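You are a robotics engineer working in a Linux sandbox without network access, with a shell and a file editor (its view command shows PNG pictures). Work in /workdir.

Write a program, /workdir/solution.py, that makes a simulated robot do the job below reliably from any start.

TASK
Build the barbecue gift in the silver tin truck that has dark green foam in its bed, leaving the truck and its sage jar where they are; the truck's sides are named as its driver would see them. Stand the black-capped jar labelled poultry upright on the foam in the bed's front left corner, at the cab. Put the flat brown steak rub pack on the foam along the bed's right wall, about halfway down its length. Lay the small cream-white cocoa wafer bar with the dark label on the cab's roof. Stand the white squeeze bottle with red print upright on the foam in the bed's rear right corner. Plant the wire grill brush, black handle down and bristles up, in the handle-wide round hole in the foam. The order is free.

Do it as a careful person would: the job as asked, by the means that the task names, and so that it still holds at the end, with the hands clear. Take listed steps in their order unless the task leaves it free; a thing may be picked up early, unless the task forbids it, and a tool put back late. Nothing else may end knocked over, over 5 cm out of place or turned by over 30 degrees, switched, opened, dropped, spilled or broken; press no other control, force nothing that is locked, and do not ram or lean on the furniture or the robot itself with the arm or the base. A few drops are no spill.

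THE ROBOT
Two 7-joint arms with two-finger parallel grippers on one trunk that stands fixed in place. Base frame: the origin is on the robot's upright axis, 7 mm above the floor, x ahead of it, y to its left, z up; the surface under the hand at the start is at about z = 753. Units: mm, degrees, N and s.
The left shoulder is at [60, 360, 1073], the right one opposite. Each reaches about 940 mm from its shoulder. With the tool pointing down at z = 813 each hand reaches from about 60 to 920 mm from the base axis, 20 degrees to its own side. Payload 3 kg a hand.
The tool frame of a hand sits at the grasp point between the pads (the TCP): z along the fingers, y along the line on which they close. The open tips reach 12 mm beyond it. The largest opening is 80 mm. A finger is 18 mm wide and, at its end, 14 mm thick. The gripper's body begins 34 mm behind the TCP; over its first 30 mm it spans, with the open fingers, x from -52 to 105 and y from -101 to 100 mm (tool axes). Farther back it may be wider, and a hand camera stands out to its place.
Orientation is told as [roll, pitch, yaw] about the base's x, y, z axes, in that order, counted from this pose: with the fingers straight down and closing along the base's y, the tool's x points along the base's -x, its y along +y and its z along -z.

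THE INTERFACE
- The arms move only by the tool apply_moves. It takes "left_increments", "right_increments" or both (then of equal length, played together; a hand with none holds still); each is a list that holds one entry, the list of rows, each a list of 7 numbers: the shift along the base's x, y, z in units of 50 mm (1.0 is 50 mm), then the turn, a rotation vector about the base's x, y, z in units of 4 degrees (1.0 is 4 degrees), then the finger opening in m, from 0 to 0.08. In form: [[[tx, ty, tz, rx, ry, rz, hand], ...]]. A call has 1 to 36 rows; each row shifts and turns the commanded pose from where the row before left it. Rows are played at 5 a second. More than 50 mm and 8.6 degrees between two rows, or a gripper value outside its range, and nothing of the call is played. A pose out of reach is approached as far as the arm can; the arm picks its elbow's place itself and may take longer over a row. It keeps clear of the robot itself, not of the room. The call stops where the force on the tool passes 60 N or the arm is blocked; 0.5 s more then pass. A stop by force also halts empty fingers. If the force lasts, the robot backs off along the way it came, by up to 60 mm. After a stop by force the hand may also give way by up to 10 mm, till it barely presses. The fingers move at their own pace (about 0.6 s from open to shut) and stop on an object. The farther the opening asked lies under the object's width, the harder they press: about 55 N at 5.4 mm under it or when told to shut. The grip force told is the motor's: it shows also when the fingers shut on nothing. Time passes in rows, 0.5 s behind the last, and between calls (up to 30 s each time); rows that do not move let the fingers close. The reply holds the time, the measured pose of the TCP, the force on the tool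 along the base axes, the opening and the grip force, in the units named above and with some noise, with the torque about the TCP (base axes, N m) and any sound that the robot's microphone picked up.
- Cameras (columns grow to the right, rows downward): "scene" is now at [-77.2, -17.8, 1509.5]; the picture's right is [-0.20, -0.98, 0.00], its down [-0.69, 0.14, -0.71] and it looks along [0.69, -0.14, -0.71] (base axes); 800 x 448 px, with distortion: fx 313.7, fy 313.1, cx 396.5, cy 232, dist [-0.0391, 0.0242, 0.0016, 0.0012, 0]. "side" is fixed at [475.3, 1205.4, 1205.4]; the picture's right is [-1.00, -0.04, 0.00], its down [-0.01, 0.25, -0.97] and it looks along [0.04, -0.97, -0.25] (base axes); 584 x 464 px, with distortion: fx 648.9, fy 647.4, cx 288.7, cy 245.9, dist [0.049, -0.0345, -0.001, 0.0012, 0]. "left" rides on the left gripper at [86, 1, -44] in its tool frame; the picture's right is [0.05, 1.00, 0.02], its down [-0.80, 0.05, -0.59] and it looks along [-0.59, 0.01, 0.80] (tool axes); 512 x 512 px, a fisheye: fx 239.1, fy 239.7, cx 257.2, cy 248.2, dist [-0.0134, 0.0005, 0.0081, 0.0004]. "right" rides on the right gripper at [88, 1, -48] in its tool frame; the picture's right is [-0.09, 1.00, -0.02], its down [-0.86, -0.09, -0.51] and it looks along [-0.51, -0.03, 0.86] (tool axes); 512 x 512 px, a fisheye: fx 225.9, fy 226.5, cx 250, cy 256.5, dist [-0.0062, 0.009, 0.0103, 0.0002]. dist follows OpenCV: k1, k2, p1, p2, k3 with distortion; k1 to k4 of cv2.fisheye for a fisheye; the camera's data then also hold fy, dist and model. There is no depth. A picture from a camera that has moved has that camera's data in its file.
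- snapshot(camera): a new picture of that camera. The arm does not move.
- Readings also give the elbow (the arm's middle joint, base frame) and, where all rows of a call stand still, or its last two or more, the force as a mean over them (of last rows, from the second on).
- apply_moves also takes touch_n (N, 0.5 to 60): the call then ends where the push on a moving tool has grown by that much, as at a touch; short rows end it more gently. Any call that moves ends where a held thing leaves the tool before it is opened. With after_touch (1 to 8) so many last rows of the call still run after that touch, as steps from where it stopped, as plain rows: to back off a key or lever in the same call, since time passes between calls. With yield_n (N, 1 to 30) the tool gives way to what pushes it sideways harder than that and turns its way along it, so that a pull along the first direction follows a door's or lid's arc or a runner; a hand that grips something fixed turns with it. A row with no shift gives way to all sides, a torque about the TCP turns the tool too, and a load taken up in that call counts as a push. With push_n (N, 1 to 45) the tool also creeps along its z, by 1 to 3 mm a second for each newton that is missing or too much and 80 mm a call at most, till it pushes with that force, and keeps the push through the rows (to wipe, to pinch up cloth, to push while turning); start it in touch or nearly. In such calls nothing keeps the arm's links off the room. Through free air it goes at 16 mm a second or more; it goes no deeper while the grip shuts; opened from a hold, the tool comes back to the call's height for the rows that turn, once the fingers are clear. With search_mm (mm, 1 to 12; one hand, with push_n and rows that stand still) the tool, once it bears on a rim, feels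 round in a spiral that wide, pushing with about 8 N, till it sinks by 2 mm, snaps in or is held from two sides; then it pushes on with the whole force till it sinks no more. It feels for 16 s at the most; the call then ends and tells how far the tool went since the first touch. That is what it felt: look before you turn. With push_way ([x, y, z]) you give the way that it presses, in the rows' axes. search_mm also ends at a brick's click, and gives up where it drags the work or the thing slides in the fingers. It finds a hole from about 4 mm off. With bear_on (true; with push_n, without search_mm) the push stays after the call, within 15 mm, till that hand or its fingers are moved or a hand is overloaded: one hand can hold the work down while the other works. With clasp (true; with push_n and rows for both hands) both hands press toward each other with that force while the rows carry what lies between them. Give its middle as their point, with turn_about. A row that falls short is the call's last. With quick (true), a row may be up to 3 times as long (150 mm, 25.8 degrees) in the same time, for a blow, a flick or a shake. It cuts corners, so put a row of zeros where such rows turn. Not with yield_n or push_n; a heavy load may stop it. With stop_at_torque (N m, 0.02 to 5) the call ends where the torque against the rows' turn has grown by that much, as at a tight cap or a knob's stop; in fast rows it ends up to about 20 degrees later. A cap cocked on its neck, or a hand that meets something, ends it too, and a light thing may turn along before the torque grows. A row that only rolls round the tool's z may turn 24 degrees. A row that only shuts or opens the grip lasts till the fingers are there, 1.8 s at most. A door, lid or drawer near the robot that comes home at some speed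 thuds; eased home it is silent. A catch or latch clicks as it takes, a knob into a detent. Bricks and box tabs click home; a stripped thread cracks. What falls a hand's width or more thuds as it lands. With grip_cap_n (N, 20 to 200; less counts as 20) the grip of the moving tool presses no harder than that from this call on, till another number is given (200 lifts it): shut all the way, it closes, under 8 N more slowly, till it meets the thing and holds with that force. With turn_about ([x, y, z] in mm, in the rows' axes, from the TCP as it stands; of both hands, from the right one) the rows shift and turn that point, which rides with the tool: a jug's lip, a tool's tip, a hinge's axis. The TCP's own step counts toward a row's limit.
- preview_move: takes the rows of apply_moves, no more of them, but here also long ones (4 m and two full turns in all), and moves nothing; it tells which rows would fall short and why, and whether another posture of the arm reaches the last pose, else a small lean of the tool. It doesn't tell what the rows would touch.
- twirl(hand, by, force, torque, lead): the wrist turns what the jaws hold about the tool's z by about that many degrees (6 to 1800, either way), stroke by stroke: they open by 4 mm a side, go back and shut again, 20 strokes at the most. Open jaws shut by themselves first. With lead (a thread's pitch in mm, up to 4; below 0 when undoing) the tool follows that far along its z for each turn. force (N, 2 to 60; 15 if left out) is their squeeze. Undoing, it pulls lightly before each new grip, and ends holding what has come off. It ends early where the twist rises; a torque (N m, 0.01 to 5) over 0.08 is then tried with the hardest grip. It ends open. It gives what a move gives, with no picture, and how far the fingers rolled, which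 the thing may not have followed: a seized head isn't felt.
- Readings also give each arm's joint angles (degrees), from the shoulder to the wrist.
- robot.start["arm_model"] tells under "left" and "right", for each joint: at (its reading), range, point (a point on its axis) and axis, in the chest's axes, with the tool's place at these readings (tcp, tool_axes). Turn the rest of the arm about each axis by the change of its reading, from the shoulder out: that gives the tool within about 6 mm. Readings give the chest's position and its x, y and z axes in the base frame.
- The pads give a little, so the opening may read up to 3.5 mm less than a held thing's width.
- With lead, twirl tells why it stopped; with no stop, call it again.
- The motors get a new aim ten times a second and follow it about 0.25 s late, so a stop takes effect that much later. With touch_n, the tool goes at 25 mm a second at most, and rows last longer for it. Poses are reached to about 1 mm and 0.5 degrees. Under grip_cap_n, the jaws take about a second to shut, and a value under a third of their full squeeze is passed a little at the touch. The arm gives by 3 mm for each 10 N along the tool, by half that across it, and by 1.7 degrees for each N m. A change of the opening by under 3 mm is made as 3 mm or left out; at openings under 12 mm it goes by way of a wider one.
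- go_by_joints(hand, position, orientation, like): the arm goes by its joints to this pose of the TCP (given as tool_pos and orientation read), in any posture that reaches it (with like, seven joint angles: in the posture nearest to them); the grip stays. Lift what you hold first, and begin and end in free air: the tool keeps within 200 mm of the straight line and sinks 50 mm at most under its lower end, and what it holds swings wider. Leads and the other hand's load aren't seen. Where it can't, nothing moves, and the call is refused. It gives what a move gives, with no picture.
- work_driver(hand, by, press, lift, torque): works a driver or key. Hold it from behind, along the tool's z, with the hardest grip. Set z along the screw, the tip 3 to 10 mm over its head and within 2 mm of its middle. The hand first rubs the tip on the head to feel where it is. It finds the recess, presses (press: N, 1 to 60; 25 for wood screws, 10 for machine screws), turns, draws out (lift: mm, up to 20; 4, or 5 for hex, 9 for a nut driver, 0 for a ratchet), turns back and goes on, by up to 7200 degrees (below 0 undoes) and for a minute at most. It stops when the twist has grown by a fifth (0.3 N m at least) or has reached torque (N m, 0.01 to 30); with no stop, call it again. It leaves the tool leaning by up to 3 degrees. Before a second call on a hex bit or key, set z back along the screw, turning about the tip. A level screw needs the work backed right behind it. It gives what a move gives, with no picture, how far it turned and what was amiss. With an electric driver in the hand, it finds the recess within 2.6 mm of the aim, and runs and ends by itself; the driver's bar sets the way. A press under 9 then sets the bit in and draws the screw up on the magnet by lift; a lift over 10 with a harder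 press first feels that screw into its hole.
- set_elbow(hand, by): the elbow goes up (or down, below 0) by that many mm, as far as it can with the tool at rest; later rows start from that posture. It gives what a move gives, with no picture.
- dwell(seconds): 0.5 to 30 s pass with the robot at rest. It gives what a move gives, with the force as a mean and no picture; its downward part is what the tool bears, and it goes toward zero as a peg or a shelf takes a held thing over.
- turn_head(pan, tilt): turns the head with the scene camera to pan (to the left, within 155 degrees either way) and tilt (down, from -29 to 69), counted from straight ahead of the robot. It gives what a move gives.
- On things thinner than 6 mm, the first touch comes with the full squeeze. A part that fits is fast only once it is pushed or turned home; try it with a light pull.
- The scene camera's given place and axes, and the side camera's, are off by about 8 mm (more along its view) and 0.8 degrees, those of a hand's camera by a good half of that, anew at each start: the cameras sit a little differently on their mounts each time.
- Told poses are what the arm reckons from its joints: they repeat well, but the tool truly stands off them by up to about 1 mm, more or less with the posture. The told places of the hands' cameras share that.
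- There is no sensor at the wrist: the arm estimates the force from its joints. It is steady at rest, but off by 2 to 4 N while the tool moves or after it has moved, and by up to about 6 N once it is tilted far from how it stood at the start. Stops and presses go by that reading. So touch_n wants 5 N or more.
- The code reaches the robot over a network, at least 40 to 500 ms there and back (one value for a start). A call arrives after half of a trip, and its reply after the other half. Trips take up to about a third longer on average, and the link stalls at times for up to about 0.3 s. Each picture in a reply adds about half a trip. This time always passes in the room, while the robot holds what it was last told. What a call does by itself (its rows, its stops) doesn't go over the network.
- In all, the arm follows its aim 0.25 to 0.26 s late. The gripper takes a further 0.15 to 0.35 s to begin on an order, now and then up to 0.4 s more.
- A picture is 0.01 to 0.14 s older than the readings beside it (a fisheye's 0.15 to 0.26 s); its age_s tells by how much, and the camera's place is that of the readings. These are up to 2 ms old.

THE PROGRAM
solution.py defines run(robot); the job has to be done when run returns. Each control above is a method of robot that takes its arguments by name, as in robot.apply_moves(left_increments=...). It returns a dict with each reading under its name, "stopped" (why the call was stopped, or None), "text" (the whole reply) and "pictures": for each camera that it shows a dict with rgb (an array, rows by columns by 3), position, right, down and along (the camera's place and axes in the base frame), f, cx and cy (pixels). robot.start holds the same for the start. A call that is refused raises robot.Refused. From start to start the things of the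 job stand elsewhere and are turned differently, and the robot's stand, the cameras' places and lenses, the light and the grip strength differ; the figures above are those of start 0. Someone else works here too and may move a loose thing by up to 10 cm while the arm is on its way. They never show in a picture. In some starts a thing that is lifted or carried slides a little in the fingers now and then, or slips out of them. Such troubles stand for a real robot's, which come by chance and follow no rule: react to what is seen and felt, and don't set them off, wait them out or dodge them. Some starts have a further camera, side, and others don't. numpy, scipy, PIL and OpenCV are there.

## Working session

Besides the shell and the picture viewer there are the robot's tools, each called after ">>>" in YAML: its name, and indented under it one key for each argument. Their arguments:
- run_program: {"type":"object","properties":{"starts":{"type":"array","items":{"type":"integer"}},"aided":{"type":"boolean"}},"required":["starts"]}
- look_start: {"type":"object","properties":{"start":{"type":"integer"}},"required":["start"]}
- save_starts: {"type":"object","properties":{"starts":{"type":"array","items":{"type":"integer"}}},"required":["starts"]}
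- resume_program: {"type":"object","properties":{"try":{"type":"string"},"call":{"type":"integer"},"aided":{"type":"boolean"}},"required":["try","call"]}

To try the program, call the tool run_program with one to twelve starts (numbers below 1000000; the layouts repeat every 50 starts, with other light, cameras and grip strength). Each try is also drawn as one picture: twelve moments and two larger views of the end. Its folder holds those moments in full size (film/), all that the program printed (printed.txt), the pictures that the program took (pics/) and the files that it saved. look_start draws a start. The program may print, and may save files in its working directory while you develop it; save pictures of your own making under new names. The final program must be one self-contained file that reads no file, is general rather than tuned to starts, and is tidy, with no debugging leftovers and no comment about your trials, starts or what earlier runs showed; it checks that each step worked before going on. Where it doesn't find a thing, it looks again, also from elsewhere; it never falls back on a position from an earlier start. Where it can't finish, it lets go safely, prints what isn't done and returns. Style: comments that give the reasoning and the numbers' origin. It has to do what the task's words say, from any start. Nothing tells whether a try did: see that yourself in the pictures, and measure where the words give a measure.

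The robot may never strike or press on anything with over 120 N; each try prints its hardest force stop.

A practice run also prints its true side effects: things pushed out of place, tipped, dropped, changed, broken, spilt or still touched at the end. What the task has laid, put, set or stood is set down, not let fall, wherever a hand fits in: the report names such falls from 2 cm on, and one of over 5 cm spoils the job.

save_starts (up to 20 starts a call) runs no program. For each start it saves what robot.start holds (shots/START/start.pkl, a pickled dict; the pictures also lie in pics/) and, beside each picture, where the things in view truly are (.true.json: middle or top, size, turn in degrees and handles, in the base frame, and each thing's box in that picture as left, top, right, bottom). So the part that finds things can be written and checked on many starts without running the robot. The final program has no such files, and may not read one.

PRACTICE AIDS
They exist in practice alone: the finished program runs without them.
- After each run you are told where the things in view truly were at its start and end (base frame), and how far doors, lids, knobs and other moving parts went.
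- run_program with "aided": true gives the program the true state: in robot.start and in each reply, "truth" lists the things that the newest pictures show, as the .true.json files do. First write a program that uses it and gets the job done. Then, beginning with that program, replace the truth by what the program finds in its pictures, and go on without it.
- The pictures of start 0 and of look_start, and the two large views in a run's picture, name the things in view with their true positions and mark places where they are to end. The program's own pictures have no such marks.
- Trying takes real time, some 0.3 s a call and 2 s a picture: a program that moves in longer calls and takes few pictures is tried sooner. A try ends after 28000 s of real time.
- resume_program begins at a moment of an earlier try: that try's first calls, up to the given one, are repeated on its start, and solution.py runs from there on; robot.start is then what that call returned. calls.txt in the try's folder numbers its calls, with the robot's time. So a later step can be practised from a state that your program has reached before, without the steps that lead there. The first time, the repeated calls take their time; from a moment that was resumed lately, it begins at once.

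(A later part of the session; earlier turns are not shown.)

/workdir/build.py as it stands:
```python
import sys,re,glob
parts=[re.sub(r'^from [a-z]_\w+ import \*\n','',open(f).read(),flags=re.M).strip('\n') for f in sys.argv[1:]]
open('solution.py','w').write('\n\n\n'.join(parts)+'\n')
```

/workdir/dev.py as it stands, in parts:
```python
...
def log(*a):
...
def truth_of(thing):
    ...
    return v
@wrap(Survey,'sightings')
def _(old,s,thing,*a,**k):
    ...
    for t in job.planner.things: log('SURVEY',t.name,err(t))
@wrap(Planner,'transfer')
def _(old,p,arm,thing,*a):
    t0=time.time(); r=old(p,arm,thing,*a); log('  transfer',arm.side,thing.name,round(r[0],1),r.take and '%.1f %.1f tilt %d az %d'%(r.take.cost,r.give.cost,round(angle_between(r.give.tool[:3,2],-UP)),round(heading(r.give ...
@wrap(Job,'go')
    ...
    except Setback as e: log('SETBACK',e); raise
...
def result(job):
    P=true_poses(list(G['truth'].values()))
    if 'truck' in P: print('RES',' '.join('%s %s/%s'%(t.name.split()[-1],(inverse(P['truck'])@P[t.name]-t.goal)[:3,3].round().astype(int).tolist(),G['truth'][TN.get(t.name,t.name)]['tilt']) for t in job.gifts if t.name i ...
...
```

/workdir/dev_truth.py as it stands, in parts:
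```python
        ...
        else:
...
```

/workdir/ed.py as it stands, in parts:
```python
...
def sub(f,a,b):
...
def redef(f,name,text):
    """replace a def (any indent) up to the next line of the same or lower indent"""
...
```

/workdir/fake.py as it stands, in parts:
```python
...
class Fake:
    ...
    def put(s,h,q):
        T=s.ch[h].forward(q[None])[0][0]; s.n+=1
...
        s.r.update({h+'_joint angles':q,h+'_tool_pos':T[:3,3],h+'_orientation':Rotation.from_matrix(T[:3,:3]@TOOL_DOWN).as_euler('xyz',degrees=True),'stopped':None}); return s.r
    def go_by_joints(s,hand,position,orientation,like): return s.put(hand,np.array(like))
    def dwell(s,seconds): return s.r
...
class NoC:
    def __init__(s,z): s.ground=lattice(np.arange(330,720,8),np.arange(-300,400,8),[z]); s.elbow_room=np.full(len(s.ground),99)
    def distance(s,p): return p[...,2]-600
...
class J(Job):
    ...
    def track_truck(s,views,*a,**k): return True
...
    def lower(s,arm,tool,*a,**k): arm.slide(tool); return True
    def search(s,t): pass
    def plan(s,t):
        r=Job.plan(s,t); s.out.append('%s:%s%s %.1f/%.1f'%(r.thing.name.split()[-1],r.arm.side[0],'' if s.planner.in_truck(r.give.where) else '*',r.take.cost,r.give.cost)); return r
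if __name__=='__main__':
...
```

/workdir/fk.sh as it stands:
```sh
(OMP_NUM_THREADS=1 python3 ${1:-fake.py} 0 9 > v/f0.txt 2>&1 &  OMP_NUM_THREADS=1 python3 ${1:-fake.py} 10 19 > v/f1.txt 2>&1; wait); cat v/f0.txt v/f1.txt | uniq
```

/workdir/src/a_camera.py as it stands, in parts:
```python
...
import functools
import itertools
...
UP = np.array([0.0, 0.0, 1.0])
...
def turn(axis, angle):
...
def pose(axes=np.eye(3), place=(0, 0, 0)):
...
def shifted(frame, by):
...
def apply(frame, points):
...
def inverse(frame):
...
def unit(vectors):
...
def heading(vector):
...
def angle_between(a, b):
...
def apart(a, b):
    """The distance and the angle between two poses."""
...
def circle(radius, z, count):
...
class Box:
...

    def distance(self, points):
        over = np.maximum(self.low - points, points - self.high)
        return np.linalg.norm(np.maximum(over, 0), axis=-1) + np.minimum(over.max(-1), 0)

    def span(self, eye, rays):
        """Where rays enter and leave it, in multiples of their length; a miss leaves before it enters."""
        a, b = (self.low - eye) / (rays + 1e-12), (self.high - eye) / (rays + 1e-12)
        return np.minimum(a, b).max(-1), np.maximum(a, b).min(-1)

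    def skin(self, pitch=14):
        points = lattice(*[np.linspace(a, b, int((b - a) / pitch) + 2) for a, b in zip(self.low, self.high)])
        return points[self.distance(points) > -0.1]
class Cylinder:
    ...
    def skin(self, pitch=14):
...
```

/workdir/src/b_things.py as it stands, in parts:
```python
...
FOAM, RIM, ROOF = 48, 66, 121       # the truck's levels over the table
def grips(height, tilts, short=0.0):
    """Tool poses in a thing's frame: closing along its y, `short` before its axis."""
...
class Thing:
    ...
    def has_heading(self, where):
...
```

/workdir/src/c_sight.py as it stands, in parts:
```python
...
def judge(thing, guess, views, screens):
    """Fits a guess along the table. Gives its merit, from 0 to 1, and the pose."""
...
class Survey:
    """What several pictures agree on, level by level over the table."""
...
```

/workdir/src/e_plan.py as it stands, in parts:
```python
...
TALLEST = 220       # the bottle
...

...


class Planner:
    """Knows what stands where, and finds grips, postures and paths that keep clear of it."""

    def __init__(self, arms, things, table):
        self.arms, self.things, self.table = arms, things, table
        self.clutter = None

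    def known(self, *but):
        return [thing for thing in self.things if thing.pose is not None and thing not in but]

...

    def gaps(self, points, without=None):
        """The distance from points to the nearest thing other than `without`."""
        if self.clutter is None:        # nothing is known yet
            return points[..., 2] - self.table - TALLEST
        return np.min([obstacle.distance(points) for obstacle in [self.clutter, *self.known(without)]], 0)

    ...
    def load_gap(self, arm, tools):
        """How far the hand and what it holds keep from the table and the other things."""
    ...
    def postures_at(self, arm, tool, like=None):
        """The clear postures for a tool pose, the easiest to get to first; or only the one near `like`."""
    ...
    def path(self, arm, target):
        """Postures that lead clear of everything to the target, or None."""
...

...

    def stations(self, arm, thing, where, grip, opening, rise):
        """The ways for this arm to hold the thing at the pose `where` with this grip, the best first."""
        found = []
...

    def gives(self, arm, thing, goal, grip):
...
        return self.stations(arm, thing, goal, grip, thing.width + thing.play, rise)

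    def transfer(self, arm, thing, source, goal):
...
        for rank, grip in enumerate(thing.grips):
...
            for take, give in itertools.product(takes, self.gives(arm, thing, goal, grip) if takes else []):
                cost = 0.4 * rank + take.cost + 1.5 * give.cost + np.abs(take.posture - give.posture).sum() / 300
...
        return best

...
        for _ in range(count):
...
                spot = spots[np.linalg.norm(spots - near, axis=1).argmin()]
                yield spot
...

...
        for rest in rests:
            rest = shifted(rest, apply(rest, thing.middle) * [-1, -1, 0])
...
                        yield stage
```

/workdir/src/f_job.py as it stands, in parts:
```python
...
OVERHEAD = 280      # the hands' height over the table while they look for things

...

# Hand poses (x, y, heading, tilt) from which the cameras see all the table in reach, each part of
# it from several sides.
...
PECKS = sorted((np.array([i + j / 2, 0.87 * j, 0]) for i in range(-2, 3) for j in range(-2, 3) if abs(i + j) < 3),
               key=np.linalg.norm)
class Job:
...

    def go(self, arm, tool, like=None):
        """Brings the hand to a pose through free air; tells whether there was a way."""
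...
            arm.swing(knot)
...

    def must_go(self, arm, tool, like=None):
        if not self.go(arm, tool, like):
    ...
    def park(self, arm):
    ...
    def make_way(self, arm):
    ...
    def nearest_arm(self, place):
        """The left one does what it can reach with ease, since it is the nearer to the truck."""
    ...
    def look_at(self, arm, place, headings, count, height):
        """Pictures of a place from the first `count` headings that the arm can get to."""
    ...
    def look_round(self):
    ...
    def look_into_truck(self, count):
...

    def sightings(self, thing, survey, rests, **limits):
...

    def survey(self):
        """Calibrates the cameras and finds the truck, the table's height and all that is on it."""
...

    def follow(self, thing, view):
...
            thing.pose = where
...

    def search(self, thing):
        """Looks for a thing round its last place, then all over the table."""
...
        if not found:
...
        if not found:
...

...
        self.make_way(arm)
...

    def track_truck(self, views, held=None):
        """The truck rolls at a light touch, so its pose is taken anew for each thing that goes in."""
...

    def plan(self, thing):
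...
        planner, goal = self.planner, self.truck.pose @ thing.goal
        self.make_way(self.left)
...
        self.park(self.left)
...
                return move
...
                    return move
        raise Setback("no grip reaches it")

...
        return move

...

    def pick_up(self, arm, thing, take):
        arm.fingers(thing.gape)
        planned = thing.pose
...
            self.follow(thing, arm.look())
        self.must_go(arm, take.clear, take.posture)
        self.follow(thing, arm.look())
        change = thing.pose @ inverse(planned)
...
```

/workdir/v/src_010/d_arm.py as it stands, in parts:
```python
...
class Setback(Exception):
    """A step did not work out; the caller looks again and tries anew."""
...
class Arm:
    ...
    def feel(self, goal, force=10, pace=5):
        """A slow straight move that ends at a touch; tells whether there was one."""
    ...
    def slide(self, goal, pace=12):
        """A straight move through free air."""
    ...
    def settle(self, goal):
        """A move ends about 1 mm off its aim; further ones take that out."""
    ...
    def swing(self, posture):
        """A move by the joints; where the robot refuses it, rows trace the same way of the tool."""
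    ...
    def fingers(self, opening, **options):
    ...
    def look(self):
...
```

```bash
cd /workdir && python3 - <<'E'
from ed import *
sub(A,'import functools','import collections\nimport functools')
sub(E,'''class Planner:''','''Move = collections.namedtuple("Move", "cost arm thing take give")


class Planner:''')
redef(E,'transfer','''
    def transfer(self, arm, thing, source, goal):
        """The best move by which the arm brings the thing from one pose to another; its cost may be infinite."""
        best = Move(np.inf, arm, thing, None, None)
        for rank, grip in enumerate(thing.grips):
            takes = self.takes(arm, thing, source, grip) if best.cost > 0.4 * rank + 1 else []
            for take, give in itertools.product(takes, self.gives(arm, thing, goal, grip) if takes else []):
                cost = 0.4 * rank + take.cost + 1.5 * give.cost + np.abs(take.posture - give.posture).sum() / 300
                if cost < best.cost:
                    best = Move(cost, arm, thing, take, give)
        return best
''')
redef(E,'gives','''
    def gives(self, arm, thing, goal, grip):
        """Into the truck, a thing comes with its foot 20 mm over the cab's roof."""
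        rise = max(30, self.table + ROOF + 20 - goal[2, 3]) if self.in_truck(goal) else 45
        return self.stations(arm, thing, goal, grip, thing.width + thing.play, rise)
''')
sub(E,'''    def gaps(self''','''    def in_truck(self, where):
        return self.things[0].distance(where[:3, 3]) < 10

    def gaps(self''')
sub(E,'''    def stations(self''','''    def route(self, arm, tool, like=None):
        """Postures that lead the hand to a pose, or None."""
        paths = (self.path(arm, posture) for posture in self.postures_at(arm, tool, like)[:5])
        return next((knots for knots in paths if knots is not None), None)

    def stations(self''')
redef(E,'free_spots','''
    def free_spots(self, thing, near, count, pitch):
        """Places on the bare table, away from the other things, the nearest first."""
        spots = self.clutter.ground[self.clutter.elbow_room > 40]
        spots = spots[np.min([other.distance(spots + 20 * UP) for other in self.known(thing)], 0) > 60]
        for _ in range(count):
            if len(spots):
                spot = spots[np.linalg.norm(spots - near, axis=1).argmin()]
                yield spot
                spots = spots[np.linalg.norm(spots - spot, axis=1) > pitch]

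    def stages(self, thing, near, rests):
        """Poses in which the thing can be left on the table for a while."""
        for rest in rests:
            rest = shifted(rest, apply(rest, thing.middle) * [-1, -1, 0])
            for spot in self.free_spots(thing, near, 16, 70):
                for yaw in (180, 90, -90, 0) if thing.has_heading(rest) else [0]:
                    stage = pose(turn("z", heading(spot - self.arms[0].chain.shoulder) + yaw), spot) @ rest
                    points = apply(stage, thing.skin())
                    if self.gaps(points, thing).min() > 25 and np.median(self.clutter.room_at(points)) > 30:
                        yield stage
''')
redef(C,'distance','''
    def distance(self, points):
        return ndimage.map_coordinates(self.gaps, self.cells_at(points), order=1, mode="nearest")

    def room_at(self, points):
        """How far the bare table reaches round the spot under each point."""
        return ndimage.map_coordinates(self.elbow_room, self.cells_at(points)[:2], order=1)

    def cells_at(self, points):
        return np.moveaxis((points - self.ground[0, 0]) / self.CELL, -1, 0)
''')
redef(F,'go','''
    def go(self, arm, tool, like=None):
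        """Brings the hand to a pose through free air; tells whether there was a way."""
        knots = self.planner.route(arm, tool, like)
        for knot in knots or []:
            arm.swing(knot)
        return knots is not None
''')
redef(F,'sightings','''
    def sightings(self, thing, survey, rests, **limits):
        return survey.sightings(thing, self.planner.known(thing), rests, **limits)
''')
redef(F,'follow','''
    def follow(self, thing, view):
        """Refines a thing's pose by a near picture, and makes sure that no one has moved it."""
        screens = self.planner.known(thing)
        merit, where = judge(thing, thing.pose, [view], screens)
        for offset in np.vstack([circle(9, 0, 8), circle(20, 0, 14)]):
            rival = judge(thing, shifted(thing.pose, offset), [view], screens)
            if rival[0] > merit + 0.06:
                merit, where = rival
        if merit > 0.8 * thing.least_merit and np.linalg.norm(apply(where, thing.middle) - thing.place) < 8:
            thing.pose = where
        elif thing.false_alarms < 2:        # else this side just shows it badly
            thing.astray = True
            raise Setback(f"the {thing.name} isn't where it was")
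''')
redef(F,'search','''
    def search(self, thing):
        """Looks for a thing round its last place, then all over the table."""
        found = [] if thing.pose is None else self.search_near(thing, thing.place)
        if not found:
            far = self.sightings(thing, Survey(self.look_round(), self.planner.table), thing.rests, count=7)
            found = far and (self.search_near(thing, apply(far[0][1], thing.middle)) or far)
        if not found:
            raise Setback(f"the {thing.name} is nowhere to be seen")
        unmoved = thing.pose is not None and np.linalg.norm(apply(found[0][1], thing.middle) - thing.place) < 5
        thing.false_alarms = thing.false_alarms + 1 if unmoved else 0
        thing.pose, thing.astray, thing.placed = found[0][1], False, False

    def search_near(self, thing, place):
        arm = self.nearest_arm(place)
        self.make_way(arm)
        headings = heading(place - arm.chain.shoulder) + np.array([-80, 0, 80, -40, 40, 130, -130])
        views = self.look_at(arm, place, headings, 3, OVERHEAD - 15)
        survey = Survey(views, self.planner.table, place, (520, 520))
        return views and self.sightings(thing, survey, thing.rests, reach=260)
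''')
s=open(F).read(); s=s[:s.index('    def plan(self')]+'''    def plan(self, thing):
        """The next move: into the truck if one grip does it, else one on the table that makes it possible."""
        planner, goal = self.planner, self.truck.pose @ thing.goal
        self.make_way(self.left)
        direct = self.if_reachable(planner.transfer(self.left, thing, thing.pose, goal))
        if direct.cost < EASY:
            return direct
        self.park(self.left)
        handy, limit = np.array([*HANDY, planner.table]), min(direct.cost - 3, 2 * EASY)
        for move in self.table_moves(thing, planner.stages(thing, handy, thing.rests), limit):
            if planner.transfer(self.left, thing, move.give.where, goal).cost < limit:
                return move
        if direct.take:
            return direct
        for other in sorted(set(planner.known(thing)) & set(self.gifts), key=lambda g: g.distance(thing.place)):
            if not other.placed and other.distance(thing.place) < 160:      # it may be in the hand's way
                stages = (stage for stage in planner.stages(other, handy, other.rests)
                          if np.linalg.norm(apply(stage, other.skin()) - thing.place, axis=1).min() > 170)
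                for move in self.table_moves(other, stages, limit):
                    return move
        raise Setback("no grip reaches it")

    def if_reachable(self, move):
        if move.take and self.planner.route(move.arm, move.take.clear, move.take.posture) is None:
            return move._replace(cost=np.inf, take=None)
        return move

    def table_moves(self, thing, stages, limit):
        for stage in stages:
            moves = [self.planner.transfer(arm, thing, thing.pose, stage) for arm in self.arms]
            yield from (move for move in sorted(moves, key=merit_of)
                        if move.cost < limit and self.if_reachable(move).take)

    def pick_up(self, arm, thing, take):
        arm.fingers(thing.gape)
        planned = thing.pose
        if self.go(arm, shifted(take.clear, 100 * UP), take.posture):
            self.follow(thing, arm.look())
        self.must_go(arm, take.clear, take.posture)
        self.follow(thing, arm.look())
        change = thing.pose @ inverse(planned)
        tool = change @ take.tool
        arm.slide(change @ take.clear)
        thing.astray = True
        if arm.feel(tool) and apart(arm.tool, tool)[0] > 4:
            raise Setback("the fingers met something")
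        arm.fingers(0, grip_cap_n=thing.squeeze)
        if not arm.grips(thing):
            raise Setback("the fingers missed it")
        hold = inverse(arm.tool) @ change @ take.where
        hold[1, 3] = 0      # the fingers have pushed it to their middle
        arm.held, arm.hold = thing, hold
        arm.slide(shifted(arm.tool, 45 * UP), pace=10)

    def check_hold(self, arm):
        """Measures how the thing sits in the fingers now."""
        view = arm.look()
        edged, hold = fit_in_hand(arm.held, arm.hold, view)
        if edged > 0.4:
            arm.hold = hold
        return view

    def lower(self, arm, tool, recess):
        """Brings the held thing down till it is felt to stand."""
        hover = shifted(tool, (recess + 6) * UP)
        if arm.feel(hover) and arm.feel(hover):
            raise Setback("it met something on the way down")
        arm.look()
        for peck in PECKS[:7] if recess else PECKS[:1]:
            arm.settle(shifted(hover, 1.9 * peck))
            touched = arm.feel(shifted(arm.tool, -(recess + 14) * UP), force=6, pace=1.5)
            if touched and arm.tool[2, 3] - tool[2, 3] < 4 + recess / 8:
                return
            arm.slide(shifted(arm.tool, (hover - arm.tool)[2, 3] * UP))
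        raise Setback("it didn't come to stand")

    def put_down(self, arm, give):
        planner, thing = self.planner, arm.held
        in_truck = planner.in_truck(give.where)
        # The thing's foot shows best against the bare table, so the hold is measured over the last of that.
        near = give.where[:3, 3] + 60 * unit((arm.tool - give.tool)[:3, 3])
        lookouts = (shifted(give.above, [*(spot - give.where[:3, 3])[:2], in_truck * -(ROOF + 20 - 60)])
                    for spot in planner.free_spots(thing, near, 30, 30))
        if any(planner.load_gap(arm, tool[None])[0] > 20 and self.go(arm, tool, give.posture) for tool in lookouts):
            self.check_hold(arm)
        gives = planner.gives(arm, thing, give.where, inverse(arm.hold))
        if not gives:
            raise Setback("as it sits in the fingers, the hand doesn't fit in")
        give = min(gives, key=lambda station: station.cost + np.abs(station.posture - arm.posture).sum() / 100)
        self.must_go(arm, give.above, give.posture)
        arm.look()
        self.lower(arm, give.tool, thing.recess * in_truck)
        thing.pose, thing.placed, thing.astray = give.where, in_truck, False
        arm.fingers(thing.width + thing.play)
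        arm.slide(shifted(arm.tool, (give.clear - give.tool)[:3, 3]), pace=10)
        arm.look()

    def deliver(self, thing):
        if thing.pose is None:
            (self.choose_jar if isinstance(thing, Jar) else self.search)(thing)
        for _ in range(4):
            move = self.plan(thing)
            self.pick_up(move.arm, move.thing, move.take)
            self.put_down(move.arm, move.give)
            if thing.placed:
                self.track_truck(self.look_into_truck(2))
                return

    def recover(self):
        """After a setback: empties the hands, draws them back and finds what has gone astray."""
        planner = self.planner
        for arm in self.arms:
            thing = arm.held
            if thing and arm.grips(thing):
                raise RuntimeError("still held")
            if thing:
                thing.pose = arm.tool @ arm.hold
                thing.pose[2, 3] -= apply(thing.pose, thing.skin())[:, 2].min() - planner.table
                arm.fingers(thing.gape)
            if arm.tool[2, 3] < planner.table + TALLEST and any(thing.astray for thing in self.gifts):
                arm.fingers(80)
                arm.slide(shifted(arm.tool, -50 * arm.tool[:3, 2]))
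        for thing in self.gifts:
            if thing.astray:
                self.search(thing)

    def run(self):
        self.survey()
        for thing in self.gifts:
            for _ in range(5):
                try:
                    if not thing.placed:
                        self.recover()
                        self.deliver(thing)
                except Setback as setback:
                    print(f"{thing.name}: {setback}")
            thing.astray = False
        self.park(self.left)


def run(robot):
    Job(robot).run()
'''
open(F,'w').write(s)
sub(F,'''# Hand poses (x, y''','''HANDY = (480, 60)   # a place on the table where both arms work with ease
EASY = 14           # a move that costs less keeps every joint well inside its range

# Hand poses (x, y''')
s=open('dev.py').read()
s=s.replace("round(r[0],1),r[1] and (round(r[1].cost,1),round(r[2].cost,1),'tilt',round(angle_between(r[2].tool[:3,2],-UP)),'az',round(heading(r[2].tool[:3,2])-heading(p.things[0].pose[:3,0])))","round(r[0],1),r.take and '%.1f %.1f tilt %d az %d'%(r.take.cost,r.give.cost,round(angle_between(r.give.tool[:3,2],-UP)),round(heading(r.give.tool[:3,2])-heading(p.things[0].pose[:3,0])))")
s=s.replace("def result(job)","""_fih=fit_in_hand
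def fit_in_hand(thing,hold,view):
    r=_fih(thing,hold,view); d=inverse(hold)@r[1]; t=truth_of(thing)
    log(' HOLD',thing.name,'e %.2f foot'%r[0],d[:3,3].round(1),'rot',Rotation.from_matrix(d[:3,:3]).as_rotvec(degrees=True).round(1),'tilt %.1f true'%angle_between((view.tool@r[1])[:3,2],UP),t and t['tilt']); return r
def result(job)""")
open('dev.py','w').write(s)
s=open('fake.py').read()
s=s.replace("def lower(s,arm,where,*a,**k): arm.slide(where@inverse(arm.hold))","def lower(s,arm,tool,*a,**k): arm.slide(tool)").replace("(t.name.split()[-1],r[0].side[0],'' if r[3] else '*',r[1].cost,r[2].cost)","(r.thing.name.split()[-1],r.arm.side[0],'' if s.planner.in_truck(r.give.where) else '*',r.take.cost,r.give.cost)")
s=s.replace("    def distance(s,p): return p[...,2]-600","    def distance(s,p): return p[...,2]-600\n    def room_at(s,p): return p[...,0]-200")
s=s.replace("    def check_hold(s,*a,**k): return 0.0","    def check_hold(s,arm,*a,**k): s.out.append('h%d'%s.robot.top); return 0.0\n    def pick_up(s,arm,*a): Job.pick_up(s,arm,*a); s.robot.top=0; s.robot.arm=arm; s.robot.tb=s.planner.table")
s=s.replace("s.n+=1\n","s.n+=1\n        if getattr(s,'arm',0) and s.arm.held: s.top=max(s.top,apply(T@s.arm.hold,s.arm.held.skin())[:,2].min()-s.tb)\n").replace("np.arange(330,650,8)","np.arange(330,720,8)")
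open('fake.py','w').write(s)
E
time sh fk.sh
```

```text
0 3 bar:l 0.1/2.9 h72 pack:l 0.0/2.0 h60 jar:l 0.0/0.5 h60 bottle:l 0.0/0.5 h61 brush:l 0.0/0.2 h59 159 8s
1 3 bar:l 0.0/2.2 h71 pack:l 0.0/0.0 h63 jar:l 0.0/0.0 h61 bottle:l 0.0/0.1 h62 brush:l 0.0/0.2 h129 151 7s
2 3 bar:l 0.0/2.6 h97 pack:l 0.0/0.0 h69 jar:l 0.0/0.7 h61 bottle:l 0.0/0.1 h61 brush:l 0.0/0.2 h59 160 7s
3 3 bar:l 0.7/2.4 h71 pack:l 0.0/0.1 h95 jar:l 0.0/0.0 h61 bottle:l 0.0/0.1 h61 brush:l 0.1/0.2 h59 150 6s
4 3 bar:l 0.2/2.2 h71 pack:r* 0.6/0.0 h175 pack:l 0.3/0.0 h59 jar:l 0.0/0.0 h60 bottle:l 0.0/0.1 h62 brush:l 0.1/0.2 h174 173 9s
5 3 bar:l 0.0/2.3 h72 pack:l 0.8/0.1 h60 jar:l 0.0/0.5 h61 bottle:l 0.0/0.1 h62 brush:l 0.0/0.2 h59 153 7s
6 3 bar:l 0.1/2.7 h97 pack:l 0.0/0.4 h94 jar:l 0.0/0.3 h61 bottle:l 0.0/0.3 h61 brush:l 0.0/0.2 h59 164 9s
7 3 bar:l 0.0/2.2 h71 pack:l 0.0/0.0 h70 jar:l 0.0/0.1 h60 bottle:l 0.0/0.1 h61 brush:l 0.0/0.2 h59 151 6s
8 3 bar:l 0.0/2.3 h71 pack:l 0.0/0.0 h59 jar:l 0.0/0.0 h61 bottle:l 0.0/0.1 h62 brush:l 0.1/0.2 h59 151 6s
9 3 bar:l 0.2/2.6 h72 pack:l 0.0/0.1 h60 jar:l 0.0/0.6 h61 bottle:l 0.0/0.1 h61 brush:l 0.1/0.2 h59 165 7s
10 3 bar:l 0.0/2.4 h131 pack:l 2.7/0.0 h89 jar:l 0.0/0.0 h60 bottle:l 0.0/0.0 h61 brush:l 0.1/0.2 h59 166 6s
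11 3 bar:l 0.0/2.6 h72 pack:l 0.8/1.2 h59 jar:l 0.0/0.8 h61 bottle:l 0.0/0.1 h61 brush:l 0.1/0.2 h59 163 8s
12 3 bar:l 1.5/2.4 h71 pack:l 0.0/0.1 h70 jar:l 0.0/0.0 h61 bottle:l 0.0/0.1 h62 brush:l 0.1/0.2 h59 166 6s
13 3 bar:l 0.0/2.4 h71 pack:l 0.0/0.0 h59 jar:l 0.0/0.1 h61 bottle:l 0.0/0.1 h61 brush:l 0.0/0.2 h59 159 6s
14 3 bar:l 0.2/2.6 h72 pack:l 0.0/0.0 h76 jar:l 0.0/0.7 h61 bottle:l 0.0/0.1 h61 brush:l 0.0/0.2 h59 158 6s
15 3 bar:l 0.0/2.3 h71 pack:l 0.0/0.6 h78 jar:l 0.0/0.5 h61 bottle:l 0.0/0.1 h62 brush:l 0.2/0.2 h174 160 10s
16 3 bar:l 0.6/2.6 h71 pack:l 0.0/0.0 h60 jar:l 0.0/0.0 h61 bottle:l 0.0/0.1 h61 brush:l 0.0/0.2 h59 152 6s
17 3 bar:l 0.0/2.4 h71 pack:l 0.0/0.0 h60 jar:l 0.0/0.0 h61 bottle:l 0.0/0.1 h61 brush:l 0.1/0.2 h59 150 6s
18 3 jar:r* 0.0/0.0 h45 bar:l 0.0/2.2 h72 pack:l 1.2/0.3 h111 jar:l 0.0/0.6 h63 bottle:l 0.1/0.1 h61 brush:l 0.0/0.2 h129 180 15s
19 3 bar:l 0.3/2.6 h72 pack:l 2.4/0.0 h60 jar:l 0.0/0.0 h61 bottle:l 0.0/0.1 h62 brush:l 0.2/0.2 h130 160 7s
real	1m17.083s
user	2m27.413s
sys	0m0.411s
```

```bash
cd /workdir && python3 build.py src/[a-f]_*.py dev_truth.py dev.py && python3 -c "import solution"
```

```text
(no output)
```

>>> run_program:
  starts: [0,1,2,5,53,54]
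  aided: true

```text
start 0: the program ran to its end; ended at 363 s after 229 calls; force stops 0; side effects: shred was pushed out of place; sauce bottle is still touched; picture: runs/013_start0/film.png
truly, at the start (base frame, mm): poultry jar middle [681.0, 149.0, 800.0], turned -71.0 degrees; truck bed's front left corner top [848.0, 88.0, 796.0], turned 61.0 degrees; steak rub pack middle [596.0, -102.0, 801.0], turned -66.0 degrees; truck bed's right side top [894.0, 28.0, 801.0], turned 61.0 degrees; cocoa candy bar middle [405.0, 205.0, 759.0], turned -144.0 degrees; gift truck roof top [896.0, 118.0, 874.0], turned 61.0 degrees; squeeze bottle middle [691.0, -151.0, 838.0], turned 126.0 degrees; truck bed's rear right corner top [840.0, -39.0, 798.0], turned 61.0 degrees; grill brush middle [441.0, 19.0, 766.0], turned -84.0 degrees; round foam hole top [832.0, 54.0, 770.0], turned 61.0 degrees; nozzle tip cap middle [691.0, -151.0, 962.0], turned 126.0 degrees; cap tether middle [672.0, -145.0, 938.0]; nozzle cap middle [691.0, -151.0, 939.0], turned 126.0 degrees; jar cap middle [681.0, 149.0, 841.0], turned -71.0 degrees; jar cap middle [686.0, -349.0, 841.0], turned -93.0 degrees; garlic jar middle [686.0, -349.0, 800.0], turned -93.0 degrees
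truly, at the end (base frame, mm): poultry jar middle [862.0, 103.0, 843.0], turned -100.0 degrees; truck bed's front left corner top [862.0, 103.0, 796.0], turned 61.0 degrees; steak rub pack middle [904.0, 24.0, 849.0], turned -119.0 degrees; truck bed's right side top [908.0, 42.0, 801.0], turned 61.0 degrees; cocoa candy bar middle [914.0, 133.0, 880.0], turned 147.0 degrees; gift truck roof top [910.0, 133.0, 874.0], turned 61.0 degrees; squeeze bottle middle [840.0, -39.0, 901.0], turned 112.0 degrees; truck bed's rear right corner top [853.0, -25.0, 798.0], turned 61.0 degrees; grill brush middle [441.0, 19.0, 766.0], turned -84.0 degrees; round foam hole top [845.0, 69.0, 770.0], turned 61.0 degrees; nozzle cap middle [841.0, -37.0, 1001.0], turned 112.0 degrees; cap tether middle [824.0, -26.0, 1000.0]; nozzle tip cap middle [841.0, -37.0, 1025.0], turned 112.0 degrees; jar cap middle [804.0, -4.0, 889.0], turned -121.0 degrees; sage jar middle [804.0, -4.0, 848.0], turned -121.0 degrees; paper shred tuft middle [785.0, 10.0, 819.0]
truly, parts that move: glue gun switch slides from 0 (shut) to 9 (open) mm: 0 at the start, 0 to 0 on the way, 0 at the end; glue gun trigger turns from 0 (shut) to 26 (open) degrees: -0 at the start, -0 to -0 on the way, -0 at the end; gift truck front left wheel turns from 0 (shut) to 360 (open) degrees: -0 at the start, -0 to 5.7 on the way, 5.6 at the end; gift truck rear left wheel turns from 0 (shut) to 360 (open) degrees: 5.6 at the start, 5.6 to 50.6 on the way, 50.6 at the end; gift truck rear right wheel turns from 0 (shut) to 360 (open) degrees: 5.6 at the start, 5.6 to 5.6 on the way, 5.6 at the end
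squeeze bottle: it met something on the way down
      ~~~~~~~^^
  File "solution.py", line 1557, in run
    self.recover()
    ~~~~~~~~~~~~^^
  File "solution.py", line 1539, in recover
    raise RuntimeError("still held")
RuntimeError: still held

start 1: the program ran to its end; ended at 155 s after 65 calls; force stops 0; side effects: truck cocoa bar is still touched; picture: runs/013_start1/film.png
truly, at the start (base frame, mm): poultry jar middle [485.0, 264.0, 812.0], turned -166.0 degrees; truck bed's front left corner top [743.0, 28.0, 808.0], turned 67.0 degrees; steak rub pack middle [315.0, -326.0, 813.0], turned -62.0 degrees; truck bed's right side top [794.0, -27.0, 813.0], turned 67.0 degrees; cocoa candy bar middle [353.0, 146.0, 771.0], turned -75.0 degrees; gift truck roof top [788.0, 62.0, 886.0], turned 67.0 degrees; squeeze bottle middle [517.0, -230.0, 850.0], turned 154.0 degrees; truck bed's rear right corner top [746.0, -99.0, 810.0], turned 67.0 degrees; grill brush middle [338.0, -89.0, 778.0], turned -95.0 degrees; round foam hole top [730.0, -7.0, 782.0], turned 67.0 degrees; nozzle tip cap middle [517.0, -230.0, 974.0], turned 154.0 degrees; cap tether middle [497.0, -234.0, 950.0]; jar cap middle [485.0, 264.0, 853.0], turned -166.0 degrees; nozzle cap middle [517.0, -230.0, 951.0], turned 154.0 degrees; nougat multipack middle [667.0, 223.0, 773.0], turned -3.0 degrees; stick-on gift bow middle [454.0, 416.0, 775.0], turned -69.0 degrees
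truly, at the end (base frame, mm): poultry jar middle [485.0, 264.0, 812.0], turned -166.0 degrees; truck bed's front left corner top [743.0, 28.0, 808.0], turned 67.0 degrees; steak rub pack middle [315.0, -326.0, 813.0], turned -62.0 degrees; truck bed's right side top [794.0, -27.0, 813.0], turned 67.0 degrees; cocoa candy bar middle [653.0, 109.0, 841.0], turned 157.0 degrees; gift truck roof top [788.0, 62.0, 886.0], turned 67.0 degrees; squeeze bottle middle [517.0, -230.0, 850.0], turned 154.0 degrees; truck bed's rear right corner top [746.0, -99.0, 810.0], turned 67.0 degrees; grill brush middle [338.0, -89.0, 778.0], turned -95.0 degrees; round foam hole top [730.0, -7.0, 782.0], turned 67.0 degrees; gift truck front left wheel middle [741.0, 131.0, 791.0], turned to -0.0 degrees (shut 0.0, open 360.0); paper shred tuft middle [705.0, 13.0, 835.0]; paper shred tuft middle [656.0, 26.0, 775.0]; nougat multipack middle [667.0, 223.0, 773.0], turned -3.0 degrees; tin gift truck middle [766.0, 13.0, 831.0], turned 67.0 degrees; paper shred scrap middle [652.0, -29.0, 766.0], its own corners [[652.0, -18.0, 765.0], [650.0, -39.0, 765.0], [652.0, -39.0, 765.0], [655.0, -18.0, 765.0]], 100% lying open
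truly, parts that move: glue gun switch slides from 0 (shut) to 9 (open) mm: 0 at the start, 0 to 0 on the way, 0 at the end; glue gun trigger turns from 0 (shut) to 26 (open) degrees: -0 at the start, -0 to -0 on the way, -0 at the end; gift truck front left wheel turns from 0 (shut) to 360 (open) degrees: -0 at the start, -0 to -0 on the way, -0 at the end; gift truck rear left wheel turns from 0 (shut) to 360 (open) degrees: -0 at the start, -0 to -0 on the way, -0 at the end
cocoa wafer bar: as it sits in the fingers, the hand doesn't fit in
      ~~~~~~~^^
  File "solution.py", line 1557, in run
    self.recover()
    ~~~~~~~~~~~~^^
  File "solution.py", line 1539, in recover
    raise RuntimeError("still held")
RuntimeError: still held

start 2: the program ran to its end; ended at 138 s after 70 calls; force stops 0; side effects: truck cocoa bar is still touched; picture: runs/013_start2/film.png
truly, at the start (base frame, mm): poultry jar middle [519.0, 117.0, 802.0], turned -99.0 degrees; truck bed's front left corner top [781.0, 61.0, 798.0], turned 65.0 degrees; steak rub pack middle [424.0, -191.0, 803.0], turned -99.0 degrees; truck bed's right side top [830.0, 4.0, 803.0], turned 65.0 degrees; cocoa candy bar middle [573.0, 54.0, 762.0], turned 168.0 degrees; gift truck roof top [827.0, 94.0, 876.0], turned 65.0 degrees; squeeze bottle middle [597.0, -108.0, 841.0], turned 75.0 degrees; truck bed's rear right corner top [781.0, -66.0, 800.0], turned 65.0 degrees; grill brush middle [378.0, -52.0, 768.0], turned -94.0 degrees; round foam hole top [767.0, 26.0, 772.0], turned 65.0 degrees; nozzle tip cap middle [597.0, -108.0, 965.0], turned 75.0 degrees; cap tether middle [590.0, -89.0, 940.0]; nozzle cap middle [597.0, -108.0, 941.0], turned 75.0 degrees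; jar cap middle [519.0, 117.0, 844.0], turned -99.0 degrees; jar cap middle [730.0, -49.0, 892.0], turned -117.0 degrees; nougat multipack middle [716.0, 257.0, 764.0], turned -4.0 degrees
truly, at the end (base frame, mm): poultry jar middle [519.0, 117.0, 802.0], turned -99.0 degrees; truck bed's front left corner top [781.0, 61.0, 798.0], turned 65.0 degrees; steak rub pack middle [424.0, -191.0, 803.0], turned -99.0 degrees; truck bed's right side top [830.0, 4.0, 803.0], turned 65.0 degrees; cocoa candy bar middle [684.0, 134.0, 832.0], turned -25.0 degrees; gift truck roof top [827.0, 94.0, 876.0], turned 65.0 degrees; squeeze bottle middle [597.0, -108.0, 841.0], turned 75.0 degrees; truck bed's rear right corner top [781.0, -66.0, 800.0], turned 65.0 degrees; grill brush middle [378.0, -52.0, 768.0], turned -94.0 degrees; round foam hole top [767.0, 26.0, 772.0], turned 65.0 degrees; paper shred tuft middle [695.0, 62.0, 765.0]; paper shred tuft middle [743.0, 47.0, 826.0]; gift truck front left wheel middle [782.0, 164.0, 781.0], turned to -0.0 degrees (shut 0.0, open 360.0); nougat multipack middle [716.0, 257.0, 764.0], turned -4.0 degrees; paper shred scrap middle [651.0, 13.0, 756.0], its own corners [[657.0, 26.0, 757.0], [646.0, -2.0, 757.0], [644.0, -1.0, 757.0], [655.0, 27.0, 757.0]], 100% lying open; paper shred scrap middle [689.0, 7.0, 756.0], its own corners [[689.0, 18.0, 756.0], [686.0, -3.0, 756.0], [689.0, -4.0, 756.0], [691.0, 18.0, 756.0]], 100% lying open
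truly, parts that move: glue gun switch slides from 0 (shut) to 9 (open) mm: 0 at the start, 0 to 0 on the way, 0 at the end; glue gun trigger turns from 0 (shut) to 26 (open) degrees: -0 at the start, -0 to -0 on the way, -0 at the end; gift truck front left wheel turns from 0 (shut) to 360 (open) degrees: -0 at the start, -0 to -0 on the way, -0 at the end; gift truck rear left wheel turns from 0 (shut) to 360 (open) degrees: -0 at the start, -0 to -0 on the way, -0 at the end
cocoa wafer bar: as it sits in the fingers, the hand doesn't fit in
      ~~~~~~~^^
  File "solution.py", line 1557, in run
    self.recover()
    ~~~~~~~~~~~~^^
  File "solution.py", line 1539, in recover
    raise RuntimeError("still held")
RuntimeError: still held

start 5: the program ran to its end; ended at 153 s after 71 calls; force stops 0; side effects: truck cocoa bar is still touched; picture: runs/013_start5/film.png
truly, at the start (base frame, mm): poultry jar middle [558.0, 222.0, 805.0], turned -44.0 degrees; truck bed's front left corner top [806.0, 106.0, 801.0], turned 67.0 degrees; steak rub pack middle [335.0, -406.0, 806.0], turned -1.0 degrees; truck bed's right side top [857.0, 51.0, 806.0], turned 67.0 degrees; cocoa candy bar middle [547.0, 365.0, 764.0], turned 145.0 degrees; gift truck roof top [850.0, 141.0, 879.0], turned 67.0 degrees; squeeze bottle middle [575.0, -211.0, 843.0], turned -126.0 degrees; truck bed's rear right corner top [810.0, -21.0, 803.0], turned 67.0 degrees; grill brush middle [401.0, -13.0, 770.0], turned -102.0 degrees; round foam hole top [793.0, 71.0, 775.0], turned 67.0 degrees; nozzle tip cap middle [575.0, -211.0, 967.0], turned -126.0 degrees; cap tether middle [575.0, -231.0, 942.0]; nozzle cap middle [575.0, -211.0, 943.0], turned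 -126.0 degrees; jar cap middle [558.0, 222.0, 846.0], turned -44.0 degrees; jar cap middle [687.0, -344.0, 846.0], turned -105.0 degrees; paper shred tuft middle [582.0, -326.0, 768.0]
truly, at the end (base frame, mm): poultry jar middle [558.0, 222.0, 805.0], turned -44.0 degrees; truck bed's front left corner top [806.0, 106.0, 801.0], turned 67.0 degrees; steak rub pack middle [335.0, -406.0, 806.0], turned -1.0 degrees; truck bed's right side top [857.0, 51.0, 806.0], turned 67.0 degrees; cocoa candy bar middle [726.0, 213.0, 835.0], turned -23.0 degrees; gift truck roof top [850.0, 141.0, 879.0], turned 67.0 degrees; squeeze bottle middle [575.0, -211.0, 843.0], turned -126.0 degrees; truck bed's rear right corner top [810.0, -21.0, 803.0], turned 67.0 degrees; grill brush middle [401.0, -13.0, 770.0], turned -102.0 degrees; gift truck front left wheel middle [803.0, 209.0, 784.0], turned to -0.0 degrees (shut 0.0, open 360.0); nougat multipack middle [738.0, 290.0, 766.0], turned 9.0 degrees; paper shred tuft middle [768.0, 91.0, 828.0]; paper shred tuft middle [719.0, 104.0, 767.0]; tin gift truck middle [830.0, 91.0, 824.0], turned 67.0 degrees; jar cap middle [558.0, 222.0, 846.0], turned -44.0 degrees; foil heart bag middle [754.0, 366.0, 770.0], turned -4.0 degrees
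truly, parts that move: glue gun switch slides from 0 (shut) to 9 (open) mm: 0 at the start, 0 to 0 on the way, 0 at the end; gift truck front left wheel turns from 0 (shut) to 360 (open) degrees: -0 at the start, -0 to -0 on the way, -0 at the end; glue gun trigger turns from 0 (shut) to 26 (open) degrees: -0 at the start, -0 to -0 on the way, -0 at the end; gift truck rear left wheel turns from 0 (shut) to 360 (open) degrees: -0 at the start, -0 to -0 on the way, -0 at the end
cocoa wafer bar: as it sits in the fingers, the hand doesn't fit in
      ~~~~~~~^^
  File "solution.py", line 1557, in run
    self.recover()
    ~~~~~~~~~~~~^^
  File "solution.py", line 1539, in recover
    raise RuntimeError("still held")
RuntimeError: still held

start 53: the program ran to its end; ended at 507 s after 321 calls; force stops 0; side effects: grill brush is still touched; picture: runs/013_start53/film.png
truly, at the start (base frame, mm): poultry jar middle [536.0, 222.0, 805.0], turned 1.0 degrees; truck bed's front left corner top [781.0, 158.0, 801.0], turned 67.0 degrees; steak rub pack middle [392.0, -125.0, 806.0], turned -4.0 degrees; truck bed's right side top [833.0, 103.0, 806.0], turned 67.0 degrees; cocoa candy bar middle [332.0, 453.0, 765.0], turned -26.0 degrees; gift truck roof top [826.0, 192.0, 879.0], turned 67.0 degrees; squeeze bottle middle [550.0, -129.0, 844.0], turned -11.0 degrees; truck bed's rear right corner top [785.0, 31.0, 803.0], turned 67.0 degrees; grill brush middle [387.0, 5.0, 771.0], turned -75.0 degrees; round foam hole top [768.0, 123.0, 775.0], turned 67.0 degrees; nozzle tip cap middle [550.0, -129.0, 968.0], turned -11.0 degrees; cap tether middle [569.0, -120.0, 943.0]; nozzle cap middle [550.0, -129.0, 944.0], turned -11.0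 degrees; jar cap middle [536.0, 222.0, 847.0], turned 1.0 degrees; jar cap middle [733.0, 47.0, 895.0], turned -115.0 degrees; jar cap middle [662.0, -282.0, 847.0], turned -58.0 degrees
truly, at the end (base frame, mm): poultry jar middle [783.0, 152.0, 848.0], turned 23.0 degrees; steak rub pack middle [834.0, 76.0, 854.0], turned -113.0 degrees; truck bed's right side top [835.0, 97.0, 806.0], turned 67.0 degrees; cocoa candy bar middle [835.0, 188.0, 886.0], turned 158.0 degrees; gift truck roof top [829.0, 187.0, 879.0], turned 67.0 degrees; squeeze bottle middle [789.0, 26.0, 889.0], turned 24.0 degrees; grill brush middle [795.0, 128.0, 978.0], turned 29.0 degrees; jar cap middle [783.0, 152.0, 890.0], turned 23.0 degrees; cap tether middle [801.0, 40.0, 988.0]; nozzle cap middle [791.0, 22.0, 989.0], turned 24.0 degrees; jar cap middle [736.0, 40.0, 895.0], turned -115.0 degrees; nozzle tip cap middle [791.0, 22.0, 1012.0], turned 24.0 degrees; paper shred tuft middle [746.0, 137.0, 829.0]; sage jar middle [736.0, 41.0, 853.0], turned -115.0 degrees; paper shred tuft middle [717.0, 53.0, 825.0]; floral foam block middle [785.0, 85.0, 791.0], turned 67.0 degrees
truly, parts that move: glue gun switch slides from 0 (shut) to 9 (open) mm: 0 at the start, 0 to 0 on the way, 0 at the end; glue gun trigger turns from 0 (shut) to 26 (open) degrees: -0 at the start, -0 to -0 on the way, -0 at the end; gift truck front left wheel turns from 0 (shut) to 360 (open) degrees: -0 at the start, -5.6 to 0.4 on the way, -5.6 at the end; gift truck rear left wheel turns from 0 (shut) to 360 (open) degrees: -0 at the start, -5.6 to -0 on the way, -5.6 at the end; gift truck front right wheel turns from 0 (shut) to 360 (open) degrees: -0 at the start, -5.6 to 0.2 on the way, -5.6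 at the end; gift truck rear right wheel turns from 0 (shut) to 360 (open) degrees: -5.7 at the start, -5.7 to -5.6 on the way, -5.6 at the end
cocoa wafer bar: it slipped out of the fingers
grill brush: it didn't come to stand
      ~~~~~~~^^
  File "solution.py", line 1557, in run
    self.recover()
    ~~~~~~~~~~~~^^
  File "solution.py", line 1539, in recover
    raise RuntimeError("still held")
RuntimeError: still held

start 54: the program ran to its end; ended at 237 s after 129 calls; force stops 0; side effects: steak rub is still touched; picture: runs/013_start54/film.png
truly, at the start (base frame, mm): poultry jar middle [512.0, 308.0, 808.0], turned -109.0 degrees; truck bed's front left corner top [762.0, 68.0, 804.0], turned 67.0 degrees; steak rub pack middle [442.0, -285.0, 809.0], turned -146.0 degrees; truck bed's right side top [813.0, 13.0, 809.0], turned 67.0 degrees; cocoa candy bar middle [346.0, 211.0, 767.0], turned -39.0 degrees; gift truck roof top [807.0, 102.0, 882.0], turned 67.0 degrees; squeeze bottle middle [515.0, -204.0, 846.0], turned 158.0 degrees; truck bed's rear right corner top [766.0, -59.0, 806.0], turned 67.0 degrees; grill brush middle [363.0, -92.0, 773.0], turned -76.0 degrees; round foam hole top [749.0, 33.0, 778.0], turned 67.0 degrees; nozzle tip cap middle [515.0, -204.0, 970.0], turned 158.0 degrees; jar cap middle [512.0, 308.0, 849.0], turned -109.0 degrees; nozzle cap middle [515.0, -204.0, 946.0], turned 158.0 degrees; cap tether middle [495.0, -209.0, 945.0]; jar cap middle [661.0, -376.0, 849.0], turned -162.0 degrees; jar cap middle [661.0, -449.0, 849.0], turned -110.0 degrees
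truly, at the end (base frame, mm): poultry jar middle [512.0, 308.0, 808.0], turned -109.0 degrees; truck bed's front left corner top [761.0, 66.0, 804.0], turned 67.0 degrees; steak rub pack middle [472.0, 65.0, 825.0], turned -122.0 degrees; truck bed's right side top [812.0, 10.0, 809.0], turned 67.0 degrees; cocoa candy bar middle [811.0, 100.0, 888.0], turned 156.0 degrees; gift truck roof top [806.0, 100.0, 882.0], turned 67.0 degrees; squeeze bottle middle [515.0, -204.0, 846.0], turned 158.0 degrees; truck bed's rear right corner top [765.0, -62.0, 806.0], turned 67.0 degrees; grill brush middle [363.0, -92.0, 773.0], turned -76.0 degrees; round foam hole top [748.0, 30.0, 778.0], turned 67.0 degrees; paper shred scrap middle [612.0, -5.0, 761.0], its own corners [[617.0, 22.0, 761.0], [604.0, -32.0, 761.0], [606.0, -32.0, 761.0], [620.0, 21.0, 761.0]], 100% lying open; paper shred scrap middle [633.0, 16.0, 762.0], its own corners [[639.0, 29.0, 762.0], [629.0, 1.0, 762.0], [627.0, 2.0, 762.0], [637.0, 30.0, 762.0]], 100% lying open; paper shred tuft middle [676.0, 66.0, 770.0]; box lid middle [537.0, 593.0, 852.0], turned -86.0 degrees; gift truck rear left wheel middle [681.0, -16.0, 787.0], turned to -5.5 degrees (shut 0.0, open 360.0); paper shred tuft middle [693.0, -35.0, 828.0]
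truly, parts that move: glue gun switch slides from 0 (shut) to 9 (open) mm: 0 at the start, 0 to 0 on the way, 0 at the end; glue gun trigger turns from 0 (shut) to 26 (open) degrees: -0 at the start, -0 to -0 on the way, -0 at the end; gift truck front left wheel turns from 0 (shut) to 360 (open) degrees: 0 at the start, -5.6 to 0 on the way, -5.6 at the end; gift truck rear left wheel turns from 0 (shut) to 360 (open) degrees: 0 at the start, -5.5 to 0 on the way, -5.5 at the end; gift truck front right wheel turns from 0 (shut) to 360 (open) degrees: 0 at the start, -5.8 to 0 on the way, -5.8 at the end
steak rub pack: it didn't come to stand
      ~~~~~~~^^
  File "solution.py", line 1557, in run
    self.recover()
    ~~~~~~~~~~~~^^
  File "solution.py", line 1539, in recover
    raise RuntimeError("still held")
RuntimeError: still held
```

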